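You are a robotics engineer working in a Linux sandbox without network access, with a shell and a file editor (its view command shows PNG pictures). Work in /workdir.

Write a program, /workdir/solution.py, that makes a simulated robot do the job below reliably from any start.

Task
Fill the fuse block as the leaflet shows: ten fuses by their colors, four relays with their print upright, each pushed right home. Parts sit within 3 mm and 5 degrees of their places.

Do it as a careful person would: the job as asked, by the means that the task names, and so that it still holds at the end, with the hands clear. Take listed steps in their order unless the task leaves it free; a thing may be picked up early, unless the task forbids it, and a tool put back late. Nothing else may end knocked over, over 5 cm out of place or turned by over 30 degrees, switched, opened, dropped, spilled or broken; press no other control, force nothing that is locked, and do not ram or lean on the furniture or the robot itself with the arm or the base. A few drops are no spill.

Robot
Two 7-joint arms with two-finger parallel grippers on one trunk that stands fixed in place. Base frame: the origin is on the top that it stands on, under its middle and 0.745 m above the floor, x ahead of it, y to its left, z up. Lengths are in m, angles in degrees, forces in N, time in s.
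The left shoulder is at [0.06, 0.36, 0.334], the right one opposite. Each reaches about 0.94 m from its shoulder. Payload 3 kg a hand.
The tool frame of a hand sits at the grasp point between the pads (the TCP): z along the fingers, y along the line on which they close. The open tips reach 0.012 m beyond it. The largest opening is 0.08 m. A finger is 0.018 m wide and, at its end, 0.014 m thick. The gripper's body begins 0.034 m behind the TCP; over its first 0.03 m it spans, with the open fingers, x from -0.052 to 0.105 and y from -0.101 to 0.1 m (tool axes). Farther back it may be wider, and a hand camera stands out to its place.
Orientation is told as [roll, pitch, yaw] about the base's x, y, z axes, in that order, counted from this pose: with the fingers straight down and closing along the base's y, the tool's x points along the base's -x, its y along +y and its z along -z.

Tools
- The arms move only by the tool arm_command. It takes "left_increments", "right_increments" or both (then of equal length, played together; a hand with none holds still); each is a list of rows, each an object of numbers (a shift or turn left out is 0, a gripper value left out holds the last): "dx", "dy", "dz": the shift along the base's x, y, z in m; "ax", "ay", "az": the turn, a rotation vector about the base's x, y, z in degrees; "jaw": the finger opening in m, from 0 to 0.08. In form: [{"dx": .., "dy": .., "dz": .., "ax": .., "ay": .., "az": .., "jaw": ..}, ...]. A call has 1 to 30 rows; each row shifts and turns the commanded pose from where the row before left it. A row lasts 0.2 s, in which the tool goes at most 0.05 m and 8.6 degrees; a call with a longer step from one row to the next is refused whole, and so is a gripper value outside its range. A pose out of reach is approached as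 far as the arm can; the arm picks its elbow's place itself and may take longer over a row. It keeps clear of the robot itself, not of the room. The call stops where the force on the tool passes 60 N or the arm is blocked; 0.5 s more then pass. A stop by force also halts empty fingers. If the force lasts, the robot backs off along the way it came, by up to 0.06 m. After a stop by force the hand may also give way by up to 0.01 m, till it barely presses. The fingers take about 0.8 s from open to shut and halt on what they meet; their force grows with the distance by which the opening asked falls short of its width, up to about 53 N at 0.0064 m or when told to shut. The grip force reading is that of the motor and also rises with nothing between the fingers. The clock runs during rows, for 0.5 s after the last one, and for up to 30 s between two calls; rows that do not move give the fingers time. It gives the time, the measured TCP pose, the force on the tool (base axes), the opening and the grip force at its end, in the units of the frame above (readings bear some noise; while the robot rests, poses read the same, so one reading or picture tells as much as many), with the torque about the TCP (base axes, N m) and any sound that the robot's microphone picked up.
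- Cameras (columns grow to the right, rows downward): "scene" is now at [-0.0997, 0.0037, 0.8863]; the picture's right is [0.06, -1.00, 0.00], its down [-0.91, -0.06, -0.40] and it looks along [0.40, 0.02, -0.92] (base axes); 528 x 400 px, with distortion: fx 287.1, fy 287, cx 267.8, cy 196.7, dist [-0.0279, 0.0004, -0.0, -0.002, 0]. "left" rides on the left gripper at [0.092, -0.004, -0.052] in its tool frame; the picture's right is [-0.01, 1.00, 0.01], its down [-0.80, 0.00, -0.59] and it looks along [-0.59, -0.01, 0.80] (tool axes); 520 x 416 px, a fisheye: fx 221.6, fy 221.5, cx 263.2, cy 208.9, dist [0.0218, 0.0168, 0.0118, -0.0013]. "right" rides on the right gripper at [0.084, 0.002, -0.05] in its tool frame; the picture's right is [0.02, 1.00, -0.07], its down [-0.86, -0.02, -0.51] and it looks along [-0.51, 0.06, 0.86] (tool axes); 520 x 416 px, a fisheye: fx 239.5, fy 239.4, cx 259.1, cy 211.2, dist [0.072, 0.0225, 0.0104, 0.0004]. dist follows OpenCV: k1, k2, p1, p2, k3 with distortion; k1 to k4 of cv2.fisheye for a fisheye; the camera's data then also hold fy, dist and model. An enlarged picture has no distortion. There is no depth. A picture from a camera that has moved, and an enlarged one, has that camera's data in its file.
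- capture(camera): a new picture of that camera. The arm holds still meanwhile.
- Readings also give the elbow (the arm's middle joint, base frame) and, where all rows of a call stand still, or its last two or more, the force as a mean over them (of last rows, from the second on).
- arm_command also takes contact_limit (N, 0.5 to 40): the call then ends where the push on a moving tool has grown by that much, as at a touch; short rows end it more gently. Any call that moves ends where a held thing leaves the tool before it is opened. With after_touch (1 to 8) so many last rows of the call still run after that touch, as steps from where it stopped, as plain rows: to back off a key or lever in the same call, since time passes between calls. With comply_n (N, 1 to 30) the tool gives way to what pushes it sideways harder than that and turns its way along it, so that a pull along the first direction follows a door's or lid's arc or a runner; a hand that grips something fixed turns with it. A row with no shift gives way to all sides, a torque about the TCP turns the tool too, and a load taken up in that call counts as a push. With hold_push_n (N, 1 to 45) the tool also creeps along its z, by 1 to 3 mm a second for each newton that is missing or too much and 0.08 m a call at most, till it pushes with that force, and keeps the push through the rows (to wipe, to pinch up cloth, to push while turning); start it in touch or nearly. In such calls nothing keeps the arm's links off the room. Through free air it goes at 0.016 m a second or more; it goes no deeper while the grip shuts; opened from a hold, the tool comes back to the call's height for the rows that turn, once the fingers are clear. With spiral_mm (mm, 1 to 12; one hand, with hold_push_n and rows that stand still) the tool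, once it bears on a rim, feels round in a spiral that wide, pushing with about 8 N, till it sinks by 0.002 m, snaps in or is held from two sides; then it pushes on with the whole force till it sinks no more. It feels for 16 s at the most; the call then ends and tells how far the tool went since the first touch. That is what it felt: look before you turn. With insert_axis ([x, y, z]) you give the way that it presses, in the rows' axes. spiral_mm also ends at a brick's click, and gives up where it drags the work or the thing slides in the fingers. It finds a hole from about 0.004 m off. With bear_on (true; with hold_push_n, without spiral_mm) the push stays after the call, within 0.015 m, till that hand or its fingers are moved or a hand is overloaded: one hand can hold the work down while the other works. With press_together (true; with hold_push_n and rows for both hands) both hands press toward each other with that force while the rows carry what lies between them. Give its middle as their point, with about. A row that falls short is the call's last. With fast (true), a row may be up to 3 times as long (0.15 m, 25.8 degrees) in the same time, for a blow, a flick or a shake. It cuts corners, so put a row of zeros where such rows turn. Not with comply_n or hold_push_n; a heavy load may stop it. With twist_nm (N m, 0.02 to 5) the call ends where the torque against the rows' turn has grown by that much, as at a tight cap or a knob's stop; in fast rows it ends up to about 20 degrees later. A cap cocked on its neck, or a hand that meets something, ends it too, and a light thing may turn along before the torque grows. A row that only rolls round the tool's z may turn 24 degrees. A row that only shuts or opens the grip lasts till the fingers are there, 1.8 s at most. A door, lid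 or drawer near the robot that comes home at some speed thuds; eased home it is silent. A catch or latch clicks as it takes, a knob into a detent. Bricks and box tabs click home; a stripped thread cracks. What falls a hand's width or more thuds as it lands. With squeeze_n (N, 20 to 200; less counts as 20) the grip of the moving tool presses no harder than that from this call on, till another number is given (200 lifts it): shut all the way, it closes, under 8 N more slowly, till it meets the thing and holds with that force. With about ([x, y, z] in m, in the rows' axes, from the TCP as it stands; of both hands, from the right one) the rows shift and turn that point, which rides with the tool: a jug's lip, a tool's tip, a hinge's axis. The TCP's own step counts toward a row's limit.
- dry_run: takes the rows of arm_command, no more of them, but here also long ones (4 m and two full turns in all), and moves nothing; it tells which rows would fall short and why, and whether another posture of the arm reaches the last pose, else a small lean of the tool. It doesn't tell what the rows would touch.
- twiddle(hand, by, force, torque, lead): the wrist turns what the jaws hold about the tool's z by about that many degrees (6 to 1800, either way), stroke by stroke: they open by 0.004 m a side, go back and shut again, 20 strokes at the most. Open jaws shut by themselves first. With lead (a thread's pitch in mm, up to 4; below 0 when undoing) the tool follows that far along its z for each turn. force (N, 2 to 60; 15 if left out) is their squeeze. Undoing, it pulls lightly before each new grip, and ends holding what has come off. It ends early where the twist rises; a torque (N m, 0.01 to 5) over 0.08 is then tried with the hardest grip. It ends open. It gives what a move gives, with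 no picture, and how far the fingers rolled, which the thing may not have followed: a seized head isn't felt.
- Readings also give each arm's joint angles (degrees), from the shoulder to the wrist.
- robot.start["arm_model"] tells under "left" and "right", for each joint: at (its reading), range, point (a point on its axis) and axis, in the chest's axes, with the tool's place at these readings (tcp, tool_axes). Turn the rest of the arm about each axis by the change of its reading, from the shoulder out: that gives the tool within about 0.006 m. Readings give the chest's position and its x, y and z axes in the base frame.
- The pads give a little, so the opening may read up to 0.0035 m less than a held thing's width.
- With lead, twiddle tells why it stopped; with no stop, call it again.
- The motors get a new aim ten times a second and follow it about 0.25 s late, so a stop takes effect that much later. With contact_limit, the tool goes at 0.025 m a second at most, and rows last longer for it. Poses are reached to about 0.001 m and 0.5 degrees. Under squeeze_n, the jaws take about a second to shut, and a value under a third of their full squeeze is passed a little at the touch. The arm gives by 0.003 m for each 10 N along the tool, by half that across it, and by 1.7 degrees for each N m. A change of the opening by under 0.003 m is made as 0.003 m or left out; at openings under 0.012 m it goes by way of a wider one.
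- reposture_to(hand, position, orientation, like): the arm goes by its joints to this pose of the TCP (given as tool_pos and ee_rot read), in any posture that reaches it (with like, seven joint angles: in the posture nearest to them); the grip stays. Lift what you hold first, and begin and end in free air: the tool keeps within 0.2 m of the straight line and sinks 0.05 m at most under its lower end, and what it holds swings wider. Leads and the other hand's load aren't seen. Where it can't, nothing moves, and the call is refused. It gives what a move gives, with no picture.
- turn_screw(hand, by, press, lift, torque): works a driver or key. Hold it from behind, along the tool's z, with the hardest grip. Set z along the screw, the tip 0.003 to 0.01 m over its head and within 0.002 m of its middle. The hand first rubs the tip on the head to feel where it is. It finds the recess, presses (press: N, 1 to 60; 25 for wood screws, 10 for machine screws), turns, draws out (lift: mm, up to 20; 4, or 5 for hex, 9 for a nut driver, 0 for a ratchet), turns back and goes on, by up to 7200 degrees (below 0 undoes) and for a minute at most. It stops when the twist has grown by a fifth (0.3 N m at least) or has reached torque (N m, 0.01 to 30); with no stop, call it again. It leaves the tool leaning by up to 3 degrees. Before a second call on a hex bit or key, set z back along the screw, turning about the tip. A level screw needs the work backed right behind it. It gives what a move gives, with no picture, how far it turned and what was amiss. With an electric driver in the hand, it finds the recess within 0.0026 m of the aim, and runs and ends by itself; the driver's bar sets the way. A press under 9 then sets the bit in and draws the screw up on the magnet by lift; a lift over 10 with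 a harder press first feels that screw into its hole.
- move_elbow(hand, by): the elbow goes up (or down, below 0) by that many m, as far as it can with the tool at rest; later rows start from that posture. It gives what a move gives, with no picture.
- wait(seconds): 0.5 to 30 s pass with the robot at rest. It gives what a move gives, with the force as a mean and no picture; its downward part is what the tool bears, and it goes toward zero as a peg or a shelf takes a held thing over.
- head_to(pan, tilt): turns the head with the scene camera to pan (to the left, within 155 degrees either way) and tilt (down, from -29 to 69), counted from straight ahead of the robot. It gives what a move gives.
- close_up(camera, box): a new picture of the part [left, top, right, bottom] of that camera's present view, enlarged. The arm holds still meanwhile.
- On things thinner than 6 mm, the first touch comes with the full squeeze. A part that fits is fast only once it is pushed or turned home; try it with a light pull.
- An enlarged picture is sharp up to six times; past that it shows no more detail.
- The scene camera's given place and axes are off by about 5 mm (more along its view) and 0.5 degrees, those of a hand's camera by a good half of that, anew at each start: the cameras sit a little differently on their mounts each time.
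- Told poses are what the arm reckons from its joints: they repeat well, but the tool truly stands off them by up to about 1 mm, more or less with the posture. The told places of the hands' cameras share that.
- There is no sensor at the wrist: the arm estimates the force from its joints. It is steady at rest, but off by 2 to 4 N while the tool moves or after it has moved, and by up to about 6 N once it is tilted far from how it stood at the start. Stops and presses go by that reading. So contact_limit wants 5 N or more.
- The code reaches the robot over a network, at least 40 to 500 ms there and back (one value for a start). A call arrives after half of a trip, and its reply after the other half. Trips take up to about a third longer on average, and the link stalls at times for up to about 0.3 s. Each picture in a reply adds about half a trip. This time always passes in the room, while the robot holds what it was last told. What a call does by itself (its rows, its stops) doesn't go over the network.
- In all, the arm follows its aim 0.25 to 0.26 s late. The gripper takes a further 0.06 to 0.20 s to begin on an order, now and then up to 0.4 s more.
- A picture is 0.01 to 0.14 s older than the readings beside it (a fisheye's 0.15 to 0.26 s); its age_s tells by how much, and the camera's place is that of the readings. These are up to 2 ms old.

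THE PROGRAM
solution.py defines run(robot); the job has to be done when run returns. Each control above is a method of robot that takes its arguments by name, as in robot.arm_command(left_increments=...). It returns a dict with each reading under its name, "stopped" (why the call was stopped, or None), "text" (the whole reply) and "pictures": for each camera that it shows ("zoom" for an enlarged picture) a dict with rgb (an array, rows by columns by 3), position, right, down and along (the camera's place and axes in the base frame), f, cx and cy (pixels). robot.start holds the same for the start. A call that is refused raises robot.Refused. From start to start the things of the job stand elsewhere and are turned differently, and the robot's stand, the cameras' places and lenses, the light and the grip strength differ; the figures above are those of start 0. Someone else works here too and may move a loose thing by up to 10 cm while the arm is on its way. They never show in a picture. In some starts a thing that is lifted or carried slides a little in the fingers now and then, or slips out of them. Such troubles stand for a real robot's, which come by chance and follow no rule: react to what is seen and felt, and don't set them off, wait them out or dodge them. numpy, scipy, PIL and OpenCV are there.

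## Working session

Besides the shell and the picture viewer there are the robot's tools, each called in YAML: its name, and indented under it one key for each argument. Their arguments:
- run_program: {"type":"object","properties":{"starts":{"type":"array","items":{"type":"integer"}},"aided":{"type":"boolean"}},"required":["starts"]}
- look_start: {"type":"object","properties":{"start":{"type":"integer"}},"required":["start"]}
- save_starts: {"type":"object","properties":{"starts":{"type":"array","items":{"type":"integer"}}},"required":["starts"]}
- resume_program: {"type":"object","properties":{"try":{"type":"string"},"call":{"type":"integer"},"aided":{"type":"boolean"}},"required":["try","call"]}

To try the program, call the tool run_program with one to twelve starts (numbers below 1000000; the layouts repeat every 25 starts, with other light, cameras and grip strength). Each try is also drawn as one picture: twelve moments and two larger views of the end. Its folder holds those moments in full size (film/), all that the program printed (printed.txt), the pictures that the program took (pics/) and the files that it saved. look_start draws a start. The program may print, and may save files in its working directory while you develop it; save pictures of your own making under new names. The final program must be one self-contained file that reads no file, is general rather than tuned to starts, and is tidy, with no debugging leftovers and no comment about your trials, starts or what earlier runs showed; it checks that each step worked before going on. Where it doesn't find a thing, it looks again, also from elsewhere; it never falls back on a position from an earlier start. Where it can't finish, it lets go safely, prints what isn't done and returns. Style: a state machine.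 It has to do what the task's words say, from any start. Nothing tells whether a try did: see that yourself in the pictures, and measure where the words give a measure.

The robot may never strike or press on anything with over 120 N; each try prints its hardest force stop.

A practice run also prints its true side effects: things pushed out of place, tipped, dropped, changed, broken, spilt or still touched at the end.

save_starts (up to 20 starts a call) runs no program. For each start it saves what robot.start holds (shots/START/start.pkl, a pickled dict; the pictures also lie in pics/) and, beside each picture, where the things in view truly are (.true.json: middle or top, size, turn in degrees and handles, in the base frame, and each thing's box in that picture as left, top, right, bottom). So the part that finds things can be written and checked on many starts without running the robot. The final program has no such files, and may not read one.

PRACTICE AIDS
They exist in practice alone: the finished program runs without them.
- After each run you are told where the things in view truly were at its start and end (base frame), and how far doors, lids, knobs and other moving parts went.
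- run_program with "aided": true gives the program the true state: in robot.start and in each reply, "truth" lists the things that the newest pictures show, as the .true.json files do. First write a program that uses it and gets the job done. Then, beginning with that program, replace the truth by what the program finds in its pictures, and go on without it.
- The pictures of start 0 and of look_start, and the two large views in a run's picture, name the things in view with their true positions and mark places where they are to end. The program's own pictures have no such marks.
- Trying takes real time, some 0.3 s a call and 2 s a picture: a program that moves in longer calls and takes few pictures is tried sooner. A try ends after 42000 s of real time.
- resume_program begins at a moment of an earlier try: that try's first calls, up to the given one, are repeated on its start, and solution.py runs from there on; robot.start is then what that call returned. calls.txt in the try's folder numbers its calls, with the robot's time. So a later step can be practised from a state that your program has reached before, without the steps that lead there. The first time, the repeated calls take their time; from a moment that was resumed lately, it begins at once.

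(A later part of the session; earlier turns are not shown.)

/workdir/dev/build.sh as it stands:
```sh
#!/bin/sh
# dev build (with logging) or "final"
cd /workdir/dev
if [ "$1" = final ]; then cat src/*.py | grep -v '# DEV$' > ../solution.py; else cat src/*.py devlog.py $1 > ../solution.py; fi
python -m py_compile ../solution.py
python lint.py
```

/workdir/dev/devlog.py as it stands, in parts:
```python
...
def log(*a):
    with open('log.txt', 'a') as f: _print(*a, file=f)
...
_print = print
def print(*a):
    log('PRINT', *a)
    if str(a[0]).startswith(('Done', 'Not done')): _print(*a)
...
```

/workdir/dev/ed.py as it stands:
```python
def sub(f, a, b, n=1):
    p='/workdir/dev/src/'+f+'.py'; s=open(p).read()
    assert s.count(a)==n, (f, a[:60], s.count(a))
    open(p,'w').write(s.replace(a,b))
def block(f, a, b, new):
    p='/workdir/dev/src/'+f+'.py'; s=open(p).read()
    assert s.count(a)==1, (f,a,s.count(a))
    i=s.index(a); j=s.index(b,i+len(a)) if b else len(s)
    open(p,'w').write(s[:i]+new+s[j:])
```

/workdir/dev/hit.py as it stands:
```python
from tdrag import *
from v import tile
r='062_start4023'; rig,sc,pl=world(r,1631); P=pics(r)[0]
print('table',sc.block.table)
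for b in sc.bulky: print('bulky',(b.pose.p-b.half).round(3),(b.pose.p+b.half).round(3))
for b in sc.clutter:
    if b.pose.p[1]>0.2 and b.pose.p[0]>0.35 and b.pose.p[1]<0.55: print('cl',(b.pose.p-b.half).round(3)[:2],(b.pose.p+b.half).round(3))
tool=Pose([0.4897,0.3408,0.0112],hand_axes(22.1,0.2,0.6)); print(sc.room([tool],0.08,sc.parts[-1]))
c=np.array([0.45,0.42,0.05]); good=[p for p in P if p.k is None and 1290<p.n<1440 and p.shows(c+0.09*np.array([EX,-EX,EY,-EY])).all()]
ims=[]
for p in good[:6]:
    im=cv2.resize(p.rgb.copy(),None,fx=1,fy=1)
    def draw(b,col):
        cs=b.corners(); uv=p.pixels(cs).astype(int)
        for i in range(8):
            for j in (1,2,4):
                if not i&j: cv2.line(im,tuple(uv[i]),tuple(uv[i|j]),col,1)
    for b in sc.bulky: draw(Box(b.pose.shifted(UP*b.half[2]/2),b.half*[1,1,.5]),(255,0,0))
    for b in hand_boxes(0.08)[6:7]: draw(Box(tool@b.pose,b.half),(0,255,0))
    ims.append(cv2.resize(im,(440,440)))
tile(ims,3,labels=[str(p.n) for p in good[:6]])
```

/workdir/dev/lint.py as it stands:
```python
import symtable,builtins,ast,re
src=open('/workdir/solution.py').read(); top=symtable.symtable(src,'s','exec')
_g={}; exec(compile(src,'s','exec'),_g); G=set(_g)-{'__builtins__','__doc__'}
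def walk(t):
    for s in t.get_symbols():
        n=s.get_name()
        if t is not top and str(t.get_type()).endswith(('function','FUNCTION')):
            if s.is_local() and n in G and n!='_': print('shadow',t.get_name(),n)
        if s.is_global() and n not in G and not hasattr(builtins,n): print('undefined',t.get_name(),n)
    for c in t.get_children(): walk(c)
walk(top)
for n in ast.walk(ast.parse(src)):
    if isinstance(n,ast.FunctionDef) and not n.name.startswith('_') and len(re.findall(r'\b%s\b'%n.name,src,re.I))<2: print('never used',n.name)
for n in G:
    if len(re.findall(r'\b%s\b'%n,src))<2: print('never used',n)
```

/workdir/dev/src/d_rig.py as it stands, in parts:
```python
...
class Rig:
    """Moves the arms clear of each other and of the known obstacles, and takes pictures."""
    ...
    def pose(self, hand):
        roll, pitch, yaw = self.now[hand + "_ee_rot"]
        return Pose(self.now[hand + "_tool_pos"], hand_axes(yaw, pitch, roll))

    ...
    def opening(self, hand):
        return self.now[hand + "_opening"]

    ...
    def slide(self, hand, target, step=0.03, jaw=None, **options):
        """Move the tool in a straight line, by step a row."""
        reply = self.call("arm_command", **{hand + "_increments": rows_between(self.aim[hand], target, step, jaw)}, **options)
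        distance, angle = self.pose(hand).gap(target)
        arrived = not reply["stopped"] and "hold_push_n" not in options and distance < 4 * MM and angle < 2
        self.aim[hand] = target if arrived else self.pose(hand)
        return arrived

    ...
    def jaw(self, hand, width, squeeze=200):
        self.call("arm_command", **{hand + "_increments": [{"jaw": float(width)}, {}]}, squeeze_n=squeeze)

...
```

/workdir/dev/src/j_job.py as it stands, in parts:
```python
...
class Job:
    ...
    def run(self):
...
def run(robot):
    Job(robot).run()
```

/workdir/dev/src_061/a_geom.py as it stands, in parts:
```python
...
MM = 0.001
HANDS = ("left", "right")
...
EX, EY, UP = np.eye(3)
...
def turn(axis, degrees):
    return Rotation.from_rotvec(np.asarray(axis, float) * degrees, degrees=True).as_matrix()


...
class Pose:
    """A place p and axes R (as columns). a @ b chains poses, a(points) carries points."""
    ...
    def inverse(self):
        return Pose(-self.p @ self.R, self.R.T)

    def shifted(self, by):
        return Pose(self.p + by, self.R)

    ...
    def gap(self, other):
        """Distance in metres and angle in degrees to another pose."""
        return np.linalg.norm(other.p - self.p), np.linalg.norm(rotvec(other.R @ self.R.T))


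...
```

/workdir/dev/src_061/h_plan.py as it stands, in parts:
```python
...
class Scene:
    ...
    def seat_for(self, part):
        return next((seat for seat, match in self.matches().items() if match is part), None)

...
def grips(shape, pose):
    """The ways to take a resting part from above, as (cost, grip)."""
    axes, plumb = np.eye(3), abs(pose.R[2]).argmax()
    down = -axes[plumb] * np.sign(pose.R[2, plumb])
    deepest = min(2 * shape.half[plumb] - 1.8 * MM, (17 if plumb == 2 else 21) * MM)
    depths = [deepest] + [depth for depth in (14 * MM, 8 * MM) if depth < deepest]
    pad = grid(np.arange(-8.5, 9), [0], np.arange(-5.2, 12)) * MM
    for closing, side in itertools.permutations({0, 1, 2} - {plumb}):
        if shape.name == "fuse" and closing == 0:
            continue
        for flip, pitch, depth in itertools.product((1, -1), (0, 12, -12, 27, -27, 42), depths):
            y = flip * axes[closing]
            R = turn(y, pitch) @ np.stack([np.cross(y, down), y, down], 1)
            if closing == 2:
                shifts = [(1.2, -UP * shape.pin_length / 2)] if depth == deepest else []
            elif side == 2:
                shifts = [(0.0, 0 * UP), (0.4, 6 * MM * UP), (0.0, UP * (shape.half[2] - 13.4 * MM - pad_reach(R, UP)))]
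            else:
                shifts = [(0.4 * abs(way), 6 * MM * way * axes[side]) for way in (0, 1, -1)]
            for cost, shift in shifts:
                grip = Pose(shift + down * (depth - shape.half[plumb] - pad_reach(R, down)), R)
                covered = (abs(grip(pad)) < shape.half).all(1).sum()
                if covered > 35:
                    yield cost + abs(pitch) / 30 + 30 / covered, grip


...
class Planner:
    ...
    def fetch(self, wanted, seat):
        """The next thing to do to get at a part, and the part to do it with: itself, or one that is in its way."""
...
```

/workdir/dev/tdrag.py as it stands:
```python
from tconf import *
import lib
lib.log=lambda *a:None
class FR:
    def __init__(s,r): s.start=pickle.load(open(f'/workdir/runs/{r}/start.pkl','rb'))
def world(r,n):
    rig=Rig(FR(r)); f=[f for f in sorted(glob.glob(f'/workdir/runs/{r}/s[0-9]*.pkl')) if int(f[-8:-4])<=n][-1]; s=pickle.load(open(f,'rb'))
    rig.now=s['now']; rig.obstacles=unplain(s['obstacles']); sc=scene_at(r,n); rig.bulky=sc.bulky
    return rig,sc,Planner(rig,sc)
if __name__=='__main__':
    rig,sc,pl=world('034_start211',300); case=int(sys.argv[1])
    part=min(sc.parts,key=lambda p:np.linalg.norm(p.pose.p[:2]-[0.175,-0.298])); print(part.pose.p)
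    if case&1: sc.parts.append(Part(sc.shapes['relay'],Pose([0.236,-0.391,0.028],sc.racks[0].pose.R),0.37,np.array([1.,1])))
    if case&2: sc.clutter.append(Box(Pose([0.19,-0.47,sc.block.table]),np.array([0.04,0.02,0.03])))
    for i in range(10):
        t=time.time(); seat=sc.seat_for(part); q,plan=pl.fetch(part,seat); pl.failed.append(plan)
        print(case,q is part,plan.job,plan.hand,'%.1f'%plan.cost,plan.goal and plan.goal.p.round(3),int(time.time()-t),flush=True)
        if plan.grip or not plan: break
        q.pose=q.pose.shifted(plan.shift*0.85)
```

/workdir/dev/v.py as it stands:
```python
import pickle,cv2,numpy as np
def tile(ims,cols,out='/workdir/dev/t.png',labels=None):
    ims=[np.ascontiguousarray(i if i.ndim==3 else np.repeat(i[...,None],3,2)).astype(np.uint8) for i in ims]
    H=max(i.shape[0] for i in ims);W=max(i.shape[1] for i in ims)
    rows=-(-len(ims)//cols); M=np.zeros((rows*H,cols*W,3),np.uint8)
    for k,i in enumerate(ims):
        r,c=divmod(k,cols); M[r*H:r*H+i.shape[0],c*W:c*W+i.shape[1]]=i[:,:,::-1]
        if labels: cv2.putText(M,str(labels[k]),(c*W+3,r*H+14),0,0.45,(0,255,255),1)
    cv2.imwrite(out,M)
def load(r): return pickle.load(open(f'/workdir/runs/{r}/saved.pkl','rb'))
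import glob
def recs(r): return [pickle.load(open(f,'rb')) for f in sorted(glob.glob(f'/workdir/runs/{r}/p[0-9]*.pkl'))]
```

View /workdir/dev/t.png

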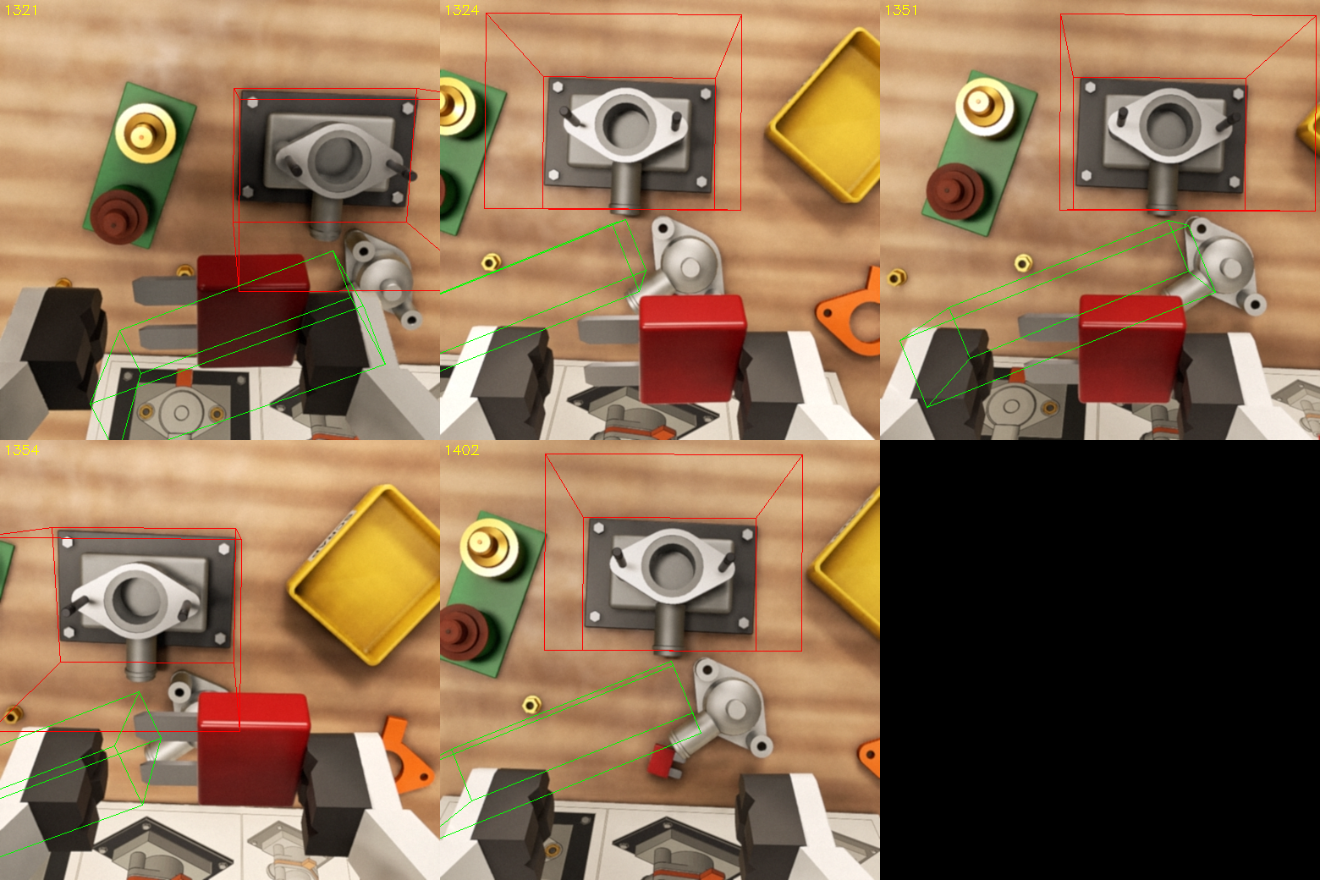

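```bash
cd /workdir/dev; python - <<'E'
from v import *
r='062_start4023'; ims=[]
for n,(a,b,c,d) in (('1238',(0.1,0.3,0.9,0.75)),('1324',(0,0.55,1,1)),('1402',(0,0.55,1,1))):
    im=pickle.load(open(f'/workdir/runs/{r}/p{n}.pkl','rb'))['pic']['rgb']; H,W=im.shape[:2]; im=im[int(b*H):int(d*H),int(a*W):int(c*W)]
    im=(255*(im/255.)**0.5).astype(np.uint8); ims.append(cv2.resize(im,(800,int(800*im.shape[0]/im.shape[1])),interpolation=cv2.INTER_CUBIC))
cv2.imwrite('t.png',np.vstack(ims)[...,::-1])
E
cat > lw.py <<'E'
"""lengthwise fuse grips and clings in the logs"""
import re,glob,sys
tot=[0,0]
for d in sorted(sum((glob.glob(f'/workdir/runs/{a}*/log.txt') for a in sys.argv[1:]),[])):
    out=[];st='';lays=0
    for l in open(d):
        if l.startswith('PLAN'): plan=l
        if l.startswith('=='): st=l.split()[1]; kind=l.split()[2] if len(l.split())>2 else ''; ops=[]; lays+=st=='LAY'; new=1
        m=re.match(r'\s+#(\d+) (\S+) (\S+) (\w) (\[.*?\]) (\[.*?\]) (\S+) ',l)
        if m and st=='LAY' and new:
            new=0; o=float(m[7])
            if o>0.0295: out.append('%s %s %.0f c%s %s'%(kind,m[1],o*1e3,re.search(r'(left|right) ([\d.]+) \[',plan)[2],' '.join(re.findall(r'\[(.*?)\]',plan)[0].split()[:2])))
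    tot[0]+=lays; tot[1]+=len(out)
    if out: print(d.split('/')[-2],lays,out)
print(tot)
E
python lw.py 034 035 044 054 060 061 062
```

```text
034_start200 7 ['fuse 214 34 c4.7 0.352 0.123', 'relay 457 45 c0.6 0.468 -0.246', 'fuse 958 33 c5.4 0.277 0.232']
034_start206 8 ['relay 269 36 c7.0 0.154 -0.222', 'fuse 614 32 c7.2 0.089 0.134']
034_start209 5 ['fuse 910 34 c4.1 0.51 0.116']
034_start211 4 ['relay 574 36 c6.4 0.19 -0.447', 'relay 792 36 c4.4 0.411 -0.366', 'fuse 1189 32 c4.1 0.406 -0.039']
034_start212 4 ['relay 440 35 c4.8 0.355 -0.233']
034_start217 7 ['relay 297 45 c1.1 0.336 -0.285', 'relay 388 45 c3.1 0.346 -0.413', 'fuse 742 32 c4.4 0.159 -0.005']
035_start207 7 ['relay 183 44 c1.3 0.442 -0.255', 'fuse 613 31 c5.2 0.121 -0.015', 'fuse 968 31 c4.2 0.42 0.2', 'fuse 1096 31 c4.1 0.201 0.007']
035_start208 4 ['relay 217 44 c0.7 0.48 -0.259']
035_start213 5 ['relay 172 35 c6.2 0.225 -0.31', 'relay 197 35 c4.2 0.494 -0.246']
035_start221 5 ['fuse 692 31 c4.6 0.431 0.268', 'fuse 792 31 c4.6 0.485 0.115']
035_start226 5 ['fuse 883 31 c4.4 0.449 -0.177']
035_start227 8 ['fuse 564 31 c4.3 0.293 -0.147']
035_start231 9 ['relay 457 36 c6.2 0.155 -0.222']
044_start2001 7 ['fuse 869 32 c5.8 0.506 -0.118', 'fuse 1101 31 c4.5 0.45 -0.177']
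044_start2002 9 ['fuse 653 31 c4.3 0.293 -0.147', 'fuse 793 31 c5.2 0.188 -0.188']
044_start2005 4 ['relay 231 35 c4.0 0.463 -0.218', 'relay 432 35 c6.1 0.195 -0.249']
044_start2009 8 ['relay 230 46 c0.2 0.473 -0.245', 'relay 576 37 c6.1 0.226 -0.404', 'relay 615 46 c1.6 0.13 0.']
044_start2014 4 ['relay 357 45 c0.2 0.457 -0.203', 'fuse 500 33 c5.2 0.275 0.225', 'fuse 665 33 c4.2 0.196 -0.104']
044_start2017 6 ['relay 194 45 c0.6 0.365 -0.293', 'fuse 536 31 c4.4 0.159 -0.005', 'fuse 598 45 c1.6 0.14 0.019']
044_start2021 6 ['relay 345 45 c0.3 0.441 -0.212', 'fuse 688 31 c4.8 0.431 0.268']
044_start2024 3 ['fuse 923 32 c5.0 0.443 0.027']
054_start4002 8 ['fuse 653 32 c4.2 0.293 -0.146']
054_start4004 7 ['fuse 530 34 c5.4 0.109 0.094', 'fuse 949 34 c4.1 0.386 0.233']
054_start4011 6 ['relay 429 36 c4.4 0.411 -0.367', 'relay 665 45 c0.3 0.47 0.083', 'fuse 2299 32 c4.1 0.48 -0.007']
054_start4016 20 ['relay 379 35 c6.5 0.184 -0.264', 'relay 473 45 c0.2 0.495 -0.314']
054_start4019 9 ['relay 176 34 c4.5 0.247 -0.225', 'fuse 229 31 c4.6 0.403 0.032', 'relay 530 45 c2.6 0.392 -0.313', 'fuse 1054 31 c4.6 0.35 0.003']
054_start4020 7 ['relay 305 36 c4.5 0.38 -0.459', 'fuse 883 33 c4.2 0.353 0.14', 'fuse 1033 33 c4.1 0.42 -0.09']
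054_start4023 5 ['fuse 536 32 c5.1 0.245 0.143', 'fuse 937 32 c4.1 0.483 -0.007']
060_start1024 4 ['fuse 1143 32 c5.0 0.443 0.027']
060_start211 4 ['relay 1744 35 c4.4 0.412 -0.366', 'fuse 2172 32 c4.1 0.407 -0.039']
060_start3004 6 ['fuse 630 34 c5.4 0.109 0.095', 'fuse 1036 34 c4.3 0.394 0.202', 'fuse 1065 34 c4.2 0.386 0.233']
060_start4002 9 ['fuse 701 32 c4.4 0.294 -0.146']
060_start4011 5 ['relay 555 36 c4.4 0.412 -0.366', 'fuse 1177 32 c4.1 0.406 -0.037']
060_start4016 5 ['relay 341 35 c6.5 0.184 -0.264', 'relay 464 45 c0.2 0.494 -0.314']
060_start4023 6 ['fuse 684 32 c5.1 0.246 0.143']
061_start5000 6 ['fuse 274 34 c4.6 0.353 0.122', 'fuse 1179 34 c5.3 0.277 0.232']
061_start5001 6 ['relay 206 45 c6.4 0.309 -0.621', 'fuse 1152 31 c4.4 0.449 -0.177']
061_start5003 8 ['fuse 341 32 c5.4 0.265 0.012', 'relay 696 35 c6.0 0.229 -0.412']
061_start5005 4 ['relay 170 35 c4.0 0.444 -0.28', 'relay 501 35 c6.0 0.195 -0.25', 'fuse 819 31 c5.3 0.17 0.03', 'fuse 898 31 c5.4 0.385 0.314']
061_start5006 11 ['relay 669 36 c6.2 0.154 -0.222', 'relay 714 45 c0.7 0.111 -0.077', 'fuse 805 32 c7.2 0.089 0.135']
061_start5007 5 ['relay 261 44 c1.1 0.442 -0.255', 'fuse 1003 31 c4.2 0.419 0.2']
061_start5008 4 ['relay 461 45 c0.3 0.48 -0.259']
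061_start5009 6 ['relay 291 45 c1.5 0.156 -0.167', 'relay 642 45 c0.3 0.473 -0.245', 'fuse 1131 34 c4.1 0.511 0.116']
061_start5010 6 ['relay 448 34 c4.9 0.248 -0.329', 'fuse 1436 30 c4.6 0.41 0.057']
061_start5013 5 ['relay 168 36 c6.1 0.226 -0.31', 'relay 194 36 c3.9 0.494 -0.246']
061_start5014 4 ['relay 412 45 c0.4 0.457 -0.204', 'fuse 596 33 c5.2 0.276 0.226', 'fuse 778 33 c4.2 0.209 -0.095']
062_start4023 5 ['fuse 697 32 c5.1 0.245 0.143', 'fuse 1239 32 c4.1 0.483 -0.006']
062_start5001 5 ['relay 206 45 c6.4 0.308 -0.622', 'fuse 1283 31 c4.6 0.45 -0.177']
[319, 102]
```

View /workdir/dev/t.png

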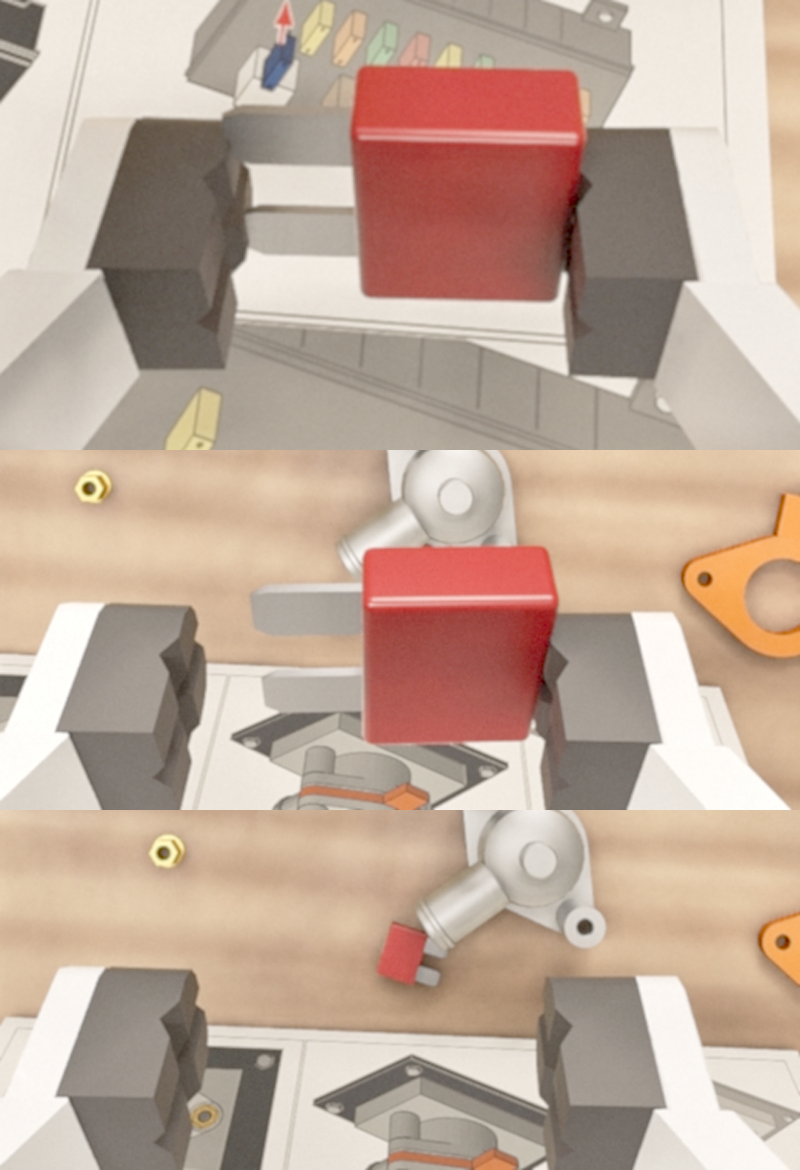

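```bash
cd /workdir/dev; grep -A9 "^== LAY" ../runs/062_start4023/log.txt | grep "arm_c" | awk '{print $1,$4,$5,$6,$7,$11,$14,$22,$25}' | head -40; sed -n 1235,1260p ../runs/062_start4023/calls.txt; grep -c REFUSED ../runs/062_start4023/log.txt; cat x_letgo.py
python - <<'E'
import re,glob
# how many release rounds were needed
for d in sorted(sum((glob.glob(f'/workdir/runs/{a}*/log.txt') for a in ('034','035','044','054','060','061','062')),[])):
    st='';ops=[]
    for l in list(open(d))+['== END']:
        if l.startswith('=='):
            if st in('LAY','DRAG') and ops:
                n=sum(b<a-0.004 and b>0.004 for a,b in zip(ops,ops[1:]))
                if n>(2 if st=='DRAG' else 0): print(d.split('/')[-2],st,kind,first,n,ops[0])
            st=l.split()[1]; kind=l.split()[2:3]; ops=[]
        m=re.match(r'\s+#(\d+) (\S+) (\S+) (\w) (\[.*?\]) (\[.*?\]) (\S+) ',l)
        if m:
            if not ops: first=m[1]; hand=m[4]
            if m[4]!=hand: ops=[]; hand=m[4]
            ops.append(float(m[7]))
E
```

```text
#174 r [0.1409, -0.0472, 0.125] 0.0273 0.5]  
#175 r [0.1405, -0.0468, 0.0392] 0.0273 0.1]  
#176 r [0.1404, -0.0464, 0.0048] 0.0273 0.7] stopped 9
#177 r [0.1404, -0.0465, 0.0048] 0.0383 0.8]  
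#204 r [0.2011, -0.0914, 0.1245] 0.0271 -1.0]  
#205 r [0.2002, -0.0918, 0.0433] 0.0271 0.1]  
#699 r [0.2147, 0.1102, 0.1245] 0.0319 -1.1]  
#700 r [0.2141, 0.1106, 0.0389] 0.0319 0.1]  
#701 r [0.2145, 0.1099, 0.0048] 0.0319 1.8]  
#702 r [0.2147, 0.1099, 0.0037] 0.042 0.1]  
#703 r [0.2148, 0.11, 0.0037] 0.042 0.2] stopped 3
#704 r [0.2136, 0.1088, 0.0542] 0.042 -2.8]  
#705 r [0.2142, 0.1098, 0.0542] 0.0 -2.1]  
#1020 l [0.2668, 0.1529, 0.1272] 0.0273 -2.9]  
#1021 l [0.2663, 0.153, 0.0416] 0.0273 -0.6]  
#1022 l [0.2667, 0.1531, 0.0071] 0.0273 0.4]  
#1023 l [0.2667, 0.1532, 0.0071] 0.0383 0.6]  
#1024 l [0.267, 0.153, 0.0061] 0.0383 -1.5] stopped 4
#1025 l [0.2671, 0.1527, 0.0565] 0.0383 -2.2]  
#1026 l [0.267, 0.1529, 0.0566] 0.0 -2.1]  
#1241 l [0.211, 0.0322, 0.1251] 0.0319 1.0]  
#1242 l [0.2109, 0.0317, 0.0398] 0.0319 2.3]  
#1243 l [0.2114, 0.032, 0.0063] 0.0319 8.1]  
#1244 l [0.2115, 0.0319, 0.0062] 0.0438 0.4]  
#1245 l [0.2113, 0.0322, 0.0056] 0.0438 1.9] stopped 2
#1246 l [0.2104, 0.0321, 0.0543] 0.0438 0.0]  
#1247 l [0.2104, 0.032, 0.0545] 0.0321 -0.5]  
1235 1931.8 s arm_command
1236 1933.2 s arm_command
1237 1935.5 s arm_command
1238 1935.6 s close_up
1239 1938.5 s reposture_to
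1240 1938.6 s dry_run
1241 1939.4 s arm_command
1242 1941.0 s arm_command
1243 1943.5 s arm_command
1244 1945.1 s arm_command
1245 1946.1 s arm_command
1246 1947.5 s arm_command
1247 1949.1 s arm_command
1248 1949.9 s arm_command
1249 1953.2 s arm_command
1250 1954.4 s arm_command
1251 1955.7 s arm_command
1252 1957.0 s arm_command
1253 1958.6 s arm_command
1254 1959.4 s arm_command
1255 1962.7 s arm_command
1256 1963.9 s arm_command
1257 1965.0 s arm_command
1258 1966.5 s arm_command
1259 1968.3 s arm_command
1260 1969.1 s arm_command
6

class R2(Rig):
    def __init__(s, robot):
        s.robot = robot; s.mount = {}; s.now = robot.start; s.aim = {h: s.pose(h) for h in HANDS}; s.snaps = 0
def run(robot):
    rig = R2(robot); h = min(HANDS, key=lambda h: rig.pose(h).p[2])
    def where():
        T = rig.call('close_up', camera=h, box=[110, 110, 410, 410])['truth']; P = rig.pose(h)
        t = min((t for t in T if t['name'] in ('cube relay', 'maxi fuse')), key=lambda t: np.linalg.norm(t['centre'] - P.p))
        return t, P
    def show(tag):
        t, P = where()
        _print(tag, (P.inverse()(t['centre']) / MM).round(), t['centre'][2], t.get('tilt'), rig.now[h + '_tool_pos'][2], rig.opening(h), rig.now[h + '_ft_force'][2], rig.now['time_s'])
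    job = Job.__new__(Job); job.rig = rig; job.part = Part(relay_shape(1), Pose(), 1, 0); out = []
    frame = lambda t: Pose([*t['centre'][:2], 0], turn(UP, t['yaw'] if 'yaw' in t else t['turn']))
    t0 = where()[0]; _print(list(t0)); rel = frame(t0).inverse() @ rig.aim[h] @ Pose([0, 0.007, 0])
    for i in range(10):
        n = _n[0]; w = rig.opening(h)
        try: job.let_go(h, 0.0504)
        except Trouble as e: out.append(str(e))
        n = _n[0] - n; t = where()[0]; out.append('%.0f:%d z%.0f d%.0f' % (w / MM, n, t['centre'][2] / MM, frame(t).gap(frame(t0))[0] / MM))
        low = frame(t) @ rel
        if low.gap(rig.aim[h])[1] > 30: break
        rig.slide(h, low.shifted(0.04 * UP), 0.015, jaw=0.0504); rig.jaw(h, 0.0504); rig.slide(h, low, 3 * MM, contact_limit=9); rig.jaw(h, 0, 20)
        rig.slide(h, rig.aim[h].shifted(0.02 * EX * (-1) ** i), 4 * MM, contact_limit=15); t0 = where()[0]
    _print('; '.join(out))
062_start4023 LAY ['fuse'] 1239 8 0.0319
```

```bash
cd /workdir/dev; cat lib.py | head -30; python - <<'E'
from ed import *
sub('h_plan','''                shifts = [(1.2, -UP''','''                shifts = [(4.0 if shape.name == "fuse" else 1.2, -UP''')
E
cat > tlen.py <<'E'
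from tdrag import *
import subprocess
cases=[]
for l in subprocess.run('python lw.py 044 054 060 061 062',shell=True,capture_output=True,text=True).stdout.splitlines()[:-1]:
    r=l.split()[0]
    for c in eval(l[l.index('['):]):
        c=c.split()
        if c[0]=='fuse' and int(c[2])<36: cases.append((r,int(c[1]),c[3],float(c[4]),float(c[5])))
for r,n,c,x,y in cases[int(sys.argv[1])::2]:
    rig,sc,pl=world(r,n); sc.misses=getattr(sc,'misses',[]); sc.foreseeing=False
    part=min(sc.parts,key=lambda p:np.linalg.norm(p.pose.p[:2]-[x,y])); t=time.time()
    q,plan=pl.fetch(part,sc.seat_for(part))
    print(r,n,c,x,y,'->',plan.job,plan.hand,'%.1f'%plan.cost,plan.grip and ('LENGTH' if abs(plan.grip.R[2,1])>0.9 else 'width %.0f'%np.degrees(np.arccos(-plan.tool.R[2,2]))),int(time.time()-t),flush=True)
E
export OMP_NUM_THREADS=1; timeout 560 python tlen.py 0 > a.txt 2>&1 & timeout 560 python tlen.py 1 > b.txt 2>&1; wait; sort a.txt b.txt
```

```text
from v import *
import time,sys
for _f in sorted(glob.glob('/workdir/dev/src/*.py')): exec(compile(open(_f).read(),_f,'exec'))
np.set_printoptions(precision=4,suppress=True,linewidth=200)
class M0:
    def __init__(s): s.error=Pose()
def pics(run):
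    R=recs(run); ms={h:M0() for h in HANDS}
    for h in HANDS: ms[h].error=Pose(*R[-1]['err'][h])
    out=[]
    for r,f in zip(R,sorted(glob.glob(f'/workdir/runs/{run}/p[0-9]*.pkl'))):
        p=Picture(r['pic'],ms[r['hand']]); p.rec=r; p.n=int(f[-8:-4]); out.append(p)
        h=r['hand']; ro,pi,ya=r['now'][h+'_ee_rot']; p.tool=Pose(r['now'][h+'_tool_pos'],hand_axes(ya,pi,ro)); p.opening=r['now'][h+'_opening']
    return out,ms
def data(r):
    P,ms=pics(r); w=pickle.load(open(f'/workdir/runs/{r}/world.pkl','rb'))
    c=w.get('recal')
    if c:
        for h in HANDS: ms[h].error=Pose(*c[3][h])
    else: c=w['block']
    w['blk']=Block(Pose(c[0],c[1]),c[2]); w['P']={p.n:p for p in P}
    w['shs']=[Sheet(Pose(p,R),size,sc) for p,R,size,sc in w['sheets']]
    for h in HANDS:
        o=[]
        for n,sl,px in w.get('seen',[]):
            p=w['P'][n]
            if p.rec['hand']==h: c=p.sample(w['blk'].at(plane(Pose(),span(0.108,0.0005),span(0.008,0.0005)-0.025))).reshape(-1,3); c=c[c.max(1)<245].mean(0); o.append(c/c.mean())
        ms[h].white=np.mean(o,0) if o else np.ones(3)
    return w
RUNS=['012_start%d'%s for s in (0,1,2,3,5,6,7,8,9,10,11)]+['013_start%d'%s for s in (29,12,13,14,15,16,17,18,19,20,21,22)]
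044_start2001 1101 c4.5 0.45 -0.177 -> move right 7.3 LENGTH 0
044_start2001 869 c5.8 0.506 -0.118 -> pinch left 6.9 None 43
044_start2002 653 c4.3 0.293 -0.147 -> move left 7.1 LENGTH 0
044_start2002 793 c5.2 0.188 -0.188 -> move left 5.2 width 42 0
044_start2014 500 c5.2 0.275 0.225 -> move right 8.0 LENGTH 0
044_start2014 665 c4.2 0.196 -0.104 -> move left 5.9 width 12 0
044_start2017 536 c4.4 0.159 -0.005 -> move left 7.2 LENGTH 0
044_start2021 688 c4.8 0.431 0.268 -> move left 7.3 width 42 0
044_start2024 923 c5.0 0.443 0.027 -> move left 7.8 LENGTH 0
054_start4002 653 c4.2 0.293 -0.146 -> move left 7.0 LENGTH 0
054_start4004 530 c5.4 0.109 0.094 -> pinch right 3.9 None 32
054_start4004 949 c4.1 0.386 0.233 -> move right 6.9 LENGTH 0
054_start4011 2299 c4.1 0.48 -0.007 -> move left 6.9 LENGTH 0
054_start4019 1054 c4.6 0.35 0.003 -> move left 7.4 LENGTH 0
054_start4019 229 c4.6 0.403 0.032 -> move left 7.4 LENGTH 0
054_start4020 1033 c4.1 0.42 -0.09 -> move right 6.9 LENGTH 0
054_start4020 883 c4.2 0.353 0.14 -> move left 4.9 width 42 0
054_start4023 536 c5.1 0.245 0.143 -> move right 7.9 LENGTH 0
054_start4023 937 c4.1 0.483 -0.007 -> move left 6.9 LENGTH 0
060_start1024 1143 c5.0 0.443 0.027 -> move left 7.8 LENGTH 0
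060_start211 2172 c4.1 0.407 -0.039 -> move left 6.9 LENGTH 0
060_start3004 1036 c4.3 0.394 0.202 -> move left 7.1 LENGTH 0
060_start3004 1065 c4.2 0.386 0.233 -> move left 6.3 width 42 0
060_start3004 630 c5.4 0.109 0.095 -> pinch right 3.9 None 30
060_start4002 701 c4.4 0.294 -0.146 -> move left 7.2 LENGTH 0
060_start4011 1177 c4.1 0.406 -0.037 -> move left 6.9 LENGTH 0
060_start4023 684 c5.1 0.246 0.143 -> move right 7.9 LENGTH 0
061_start5000 1179 c5.3 0.277 0.232 -> pinch right 3.7 None 35
061_start5000 274 c4.6 0.353 0.122 -> move right 7.4 LENGTH 0
061_start5001 1152 c4.4 0.449 -0.177 -> move left 7.2 LENGTH 0
061_start5003 341 c5.4 0.265 0.012 -> pinch right 3.1 None 31
061_start5005 819 c5.3 0.17 0.03 -> pinch right 4.0 None 44
061_start5005 898 c5.4 0.385 0.314 -> pinch right 2.4 None 33
061_start5006 805 c7.2 0.089 0.135 -> move left 6.0 width 12 0
061_start5007 1003 c4.2 0.419 0.2 -> move right 7.0 LENGTH 0
061_start5009 1131 c4.1 0.511 0.116 -> move left 6.9 LENGTH 0
061_start5010 1436 c4.6 0.41 0.057 -> move left 7.4 LENGTH 0
061_start5014 596 c5.2 0.276 0.226 -> move right 8.0 LENGTH 0
061_start5014 778 c4.2 0.209 -0.095 -> move left 7.0 LENGTH 0
062_start4023 1239 c4.1 0.483 -0.006 -> move left 6.9 LENGTH 0
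062_start4023 697 c5.1 0.245 0.143 -> move right 7.9 LENGTH 0
062_start5001 1283 c4.6 0.45 -0.177 -> move right 7.4 LENGTH 0
```

```bash
cd /workdir/dev; python - <<'E'
from ed import *
sub('h_plan','''                shifts = [(4.0 if shape.name == "fuse" else 1.2, -UP''','''                shifts = [(1.2, -UP''')
E
cat > x_peel.py <<'E'

import re
class R2(Rig):
    def __init__(s, robot):
        s.robot = robot; s.mount = {}; s.now = robot.start; s.aim = {h: s.pose(h) for h in HANDS}; s.snaps = 0; s.peak = 0
    def call(s, name, **k):
        o = Rig.call(s, name, **k); s.peak = max([s.peak] + [int(x) for x in re.findall(r'limit at (\d+)', o['text'])]); return o
def run(robot):
    rig = R2(robot); h = min(HANDS, key=lambda h: rig.pose(h).p[2]); out = []
    def where():
        T = rig.call('close_up', camera=h, box=[110, 110, 410, 410])['truth']; P = rig.pose(h)
        return min((t for t in T if t['name'] == 'maxi fuse'), key=lambda t: np.linalg.norm(t['centre'] - P.p))
    frame = lambda t: Pose([*t['centre'][:2], 0], turn(UP, t['yaw'] if 'yaw' in t else t['turn']))
    low = rig.aim[h]; rel = frame(where()).inverse() @ low
    def clings():
        rig.slide(h, low.shifted(0.02 * UP), 0.01); return where()['centre'][2] > 0.002
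    def dip(pitch):
        tilted = low @ Pose(R=turn(EY, pitch))
        if pitch: rig.slide(h, tilted.shifted(0.008 * UP), 0.01)
        rig.slide(h, tilted.shifted(-6 * MM * UP), MM, contact_limit=6)
    for i in range(ROUNDS):
        rig.jaw(h, 0.044); ev = ''
        for pitch in PITCHES:
            dip(pitch); c = clings(); ev += '%d%s ' % (pitch, 'C' if c else 'f')
            if not c: break
        out.append(ev); log('== RESULT', ev)
        if c or rig.peak: break
        low = frame(where()) @ rel
        if low.gap(rig.aim[h])[1] > 25: break
        rig.slide(h, low.shifted(0.015 * UP), 0.01, jaw=0.046); rig.slide(h, low.shifted(-MM * UP), 1.5 * MM, contact_limit=9); rig.jaw(h, 0)
        rig.slide(h, low.shifted(0.015 * UP), 0.01); rig.slide(h, low.shifted(-MM * UP), 1.5 * MM, contact_limit=9)
    rig.slide(h, low.shifted(0.02 * UP), 0.01); _print('; '.join(out), rig.peak)
ROUNDS, PITCHES = 10, (0, 12, -12, 20, -20)
E
./build.sh x_peel.py | grep -v "undefined top"; sed -n 1528,1536p ../runs/062_start4023/log.txt | cut -c1-200
```

```text
   #1231 dry every row is in reach
   #1232 1927.2 arm_c l [0.4834, -0.0123, 0.1245] [-0.3, -0.1, -0.5] 0.0451 [1.7, -0.2, -0.7] [50, 21, -9, 124, 6, 34, 36]  
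   #1233 close_up left [194, 97, 341, 241] wall 1660 cpu 54
CONFIRM 0.73 0.49 [ 0.7 -0.4  0. ]
   #1234 1928.8 arm_c l [0.4845, -0.0126, 0.0489] [-0.2, 0.0, 0.0] 0.0451 [1.7, 0.7, -0.8] [49, 31, -7, 122, 8, 26, 35]  
   #1235 1931.8 arm_c l [0.4841, -0.013, 0.0033] [-0.1, 0.0, 0.0] 0.0451 [2.3, 1.6, 1.4] [47, 37, -5, 120, 9, 22, 34]  
   #1236 1933.2 arm_c l [0.484, -0.013, 0.0033] [-0.1, 0.0, 0.0] 0.0319 [2.6, 1.0, 0.5] [48, 37, -5, 120, 9, 22, 34]  
   #1237 1935.5 arm_c l [0.4841, -0.0125, 0.1233] [0.0, 0.0, 0.0] 0.0319 [2.0, 0.1, 0.6] [50, 21, -8, 124, 5, 34, 37]  
   #1238 close_up left [167, 183, 346, 356] wall 1669 cpu 54
```

resume_program:
  try: "062_start4023"
  call: 1243
  aided: true

```text
start 4023: the program ran to its end; ended at 2096 s after 102 calls; force stops 2, the hardest at 72 N; side effects: maxi fuse5 is still touched; picture: runs/063_start4023/film.png
truly, at the start (base frame, m): maxi fuse middle [0.242, 0.148, -0.005], turned 33.0 degrees; maxi fuse middle [0.13, 0.057, -0.005], turned -111.0 degrees; maxi fuse middle [0.212, 0.001, -0.005], turned 40.0 degrees; maxi fuse middle [0.363, -0.028, 0.013], turned -3.0 degrees; maxi fuse middle [0.233, -0.156, -0.005], turned 58.0 degrees; maxi fuse middle [0.301, 0.0, 0.013], turned 176.0 degrees; maxi fuse middle [0.402, 0.154, -0.005], turned 58.0 degrees; maxi fuse middle [0.483, -0.013, -0.005], turned 179.0 degrees; maxi fuse middle [0.365, -0.004, 0.013], turned 176.0 degrees; maxi fuse middle [0.37, 0.068, 0.013], turned 176.0 degrees; cube relay middle [0.292, -0.345, 0.004], turned 112.0 degrees; cube relay middle [0.28, -0.454, 0.016], turned 161.0 degrees; cube relay middle [0.448, -0.388, 0.004], turned -159.0 degrees; cube relay middle [0.503, -0.418, 0.004], turned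 -89.0 degrees; leaflet middle [0.618, -0.158, 0.124], turned -96.0 degrees; outlet nut middle [0.487, 0.169, -0.004], turned -83.0 degrees
truly, at the end (base frame, m): maxi fuse middle [0.302, -0.266, 0.034], turned 178.0 degrees; maxi fuse middle [0.309, -0.118, 0.034], turned 178.0 degrees; maxi fuse middle [0.306, -0.181, 0.034], turned 178.0 degrees; maxi fuse middle [0.304, -0.224, 0.034], turned -2.0 degrees; maxi fuse middle [0.307, -0.16, 0.034], turned -2.0 degrees; maxi fuse middle [0.31, -0.096, 0.034], turned 178.0 degrees; maxi fuse middle [0.303, -0.245, 0.034], turned 178.0 degrees; maxi fuse middle [0.211, 0.029, 0.016], turned -180.0 degrees; maxi fuse middle [0.365, -0.004, 0.013], turned 176.0 degrees; maxi fuse middle [0.37, 0.068, 0.013], turned 176.0 degrees; cube relay middle [0.36, -0.221, 0.037], turned -3.0 degrees; cube relay middle [0.358, -0.275, 0.037], turned -2.0 degrees; cube relay middle [0.365, -0.113, 0.037], turned -3.0 degrees; cube relay middle [0.362, -0.167, 0.037], turned -2.0 degrees; fuse holder middle [0.335, 0.022, 0.0], turned -94.0 degrees; new thermostat middle [0.328, 0.262, 0.024], turned -109.0 degrees
0f ; 0f ; 0f ; 0f ; 0f ; 0f ; 0f ; 0f ; 0f ; 0f  0
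```

```bash
cd /workdir/dev; grep -c "limit at" ../runs/063_start4023/log.txt; python - <<'E'
s=open('x_peel.py').read()
a=s.index('    for i in range(ROUNDS)')
s=s[:a]+'''    rng = np.random.default_rng(SEED); tag = ''; first = low; same = 0
    for i in range(ROUNDS):
        rig.jaw(h, 0.044); ev = ''
        for pitch in PITCHES:
            dip(pitch); c = clings(); ev += '%d%s ' % (pitch, 'C' if c else 'f')
            if not c: break
        log('== RESULT', tag, ev)
        if 'C' in ev: out.append(tag + ' ' + ev)
        if c or rig.peak: break
        low = frame(where()) @ rel
        if low.gap(first)[1] > 25 or low.gap(first)[0] > 0.03: break
        if 'C' not in ev or i == 0: dx, dz, yaw = rng.uniform(-3, 3), rng.uniform(-1, 1.2), rng.uniform(-2, 2)
        g = (low @ Pose([dx * MM, 0, 0], turn(UP, yaw))).shifted(dz * MM * UP)
        rig.slide(h, g.shifted(0.012 * UP), 0.01, jaw=0.046); rig.slide(h, g, 1.5 * MM, contact_limit=9); rig.jaw(h, 0)
        tag = '%.1f/%.1f/%.1f/w%.1f' % (dx, dz, yaw, rig.opening(h) / MM)
        low = (first @ Pose([dx * MM, 0, 0])).shifted(dz * MM * UP)
        rig.slide(h, low.shifted(0.012 * UP), 0.01); rig.call('wait', seconds=6); rig.slide(h, low.shifted(-1.5 * MM * UP), 1.5 * MM, contact_limit=9)
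    rig.jaw(h, 0.044); dip(0); rig.slide(h, low.shifted(0.02 * UP), 0.01); _print(i + 1, '; '.join(out), rig.peak)
ROUNDS, PITCHES, SEED = 120, (0, 12, -12, 20, -20), 0
'''
open('x_peel.py','w').write(s)
E
./build.sh x_peel.py | grep -v "undefined top"
```

```text
0
```

resume_program:
  try: "062_start4023"
  call: 1243
  aided: true

```text
start 4023: the program ran to its end; ended at 2087 s after 75 calls; force stops 1, the hardest at 60 N; side effects: none; picture: runs/064_start4023/film.png
truly, at the start (base frame, m): maxi fuse middle [0.242, 0.148, -0.005], turned 33.0 degrees; maxi fuse middle [0.13, 0.057, -0.005], turned -111.0 degrees; maxi fuse middle [0.212, 0.001, -0.005], turned 40.0 degrees; maxi fuse middle [0.363, -0.028, 0.013], turned -3.0 degrees; maxi fuse middle [0.233, -0.156, -0.005], turned 58.0 degrees; maxi fuse middle [0.301, 0.0, 0.013], turned 176.0 degrees; maxi fuse middle [0.402, 0.154, -0.005], turned 58.0 degrees; maxi fuse middle [0.483, -0.013, -0.005], turned 179.0 degrees; maxi fuse middle [0.365, -0.004, 0.013], turned 176.0 degrees; maxi fuse middle [0.37, 0.068, 0.013], turned 176.0 degrees; cube relay middle [0.292, -0.345, 0.004], turned 112.0 degrees; cube relay middle [0.28, -0.454, 0.016], turned 161.0 degrees; cube relay middle [0.448, -0.388, 0.004], turned -159.0 degrees; cube relay middle [0.503, -0.418, 0.004], turned -89.0 degrees; leaflet middle [0.618, -0.158, 0.124], turned -96.0 degrees; outlet nut middle [0.487, 0.169, -0.004], turned -83.0 degrees
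truly, at the end (base frame, m): maxi fuse middle [0.302, -0.266, 0.034], turned 178.0 degrees; maxi fuse middle [0.309, -0.118, 0.034], turned 178.0 degrees; maxi fuse middle [0.306, -0.181, 0.034], turned 178.0 degrees; maxi fuse middle [0.304, -0.224, 0.034], turned -2.0 degrees; maxi fuse middle [0.307, -0.16, 0.034], turned -2.0 degrees; maxi fuse middle [0.31, -0.096, 0.034], turned 178.0 degrees; maxi fuse middle [0.303, -0.245, 0.034], turned 178.0 degrees; maxi fuse middle [0.209, 0.027, -0.005], turned 179.0 degrees; maxi fuse middle [0.365, -0.004, 0.013], turned 176.0 degrees; maxi fuse middle [0.37, 0.068, 0.013], turned 176.0 degrees; cube relay middle [0.36, -0.221, 0.037], turned -3.0 degrees; cube relay middle [0.358, -0.275, 0.037], turned -2.0 degrees; cube relay middle [0.365, -0.113, 0.037], turned -3.0 degrees; cube relay middle [0.362, -0.167, 0.037], turned -2.0 degrees; fuse holder middle [0.335, 0.022, 0.0], turned -94.0 degrees; new thermostat middle [0.328, 0.262, 0.024], turned -109.0 degrees
6 0.8/-0.4/-1.8/w32.1 0C 12f ; 0.8/-0.4/-1.8/w31.9 0C 12f ; 0.8/-0.4/-1.8/w32.1 0C 12f  60
```

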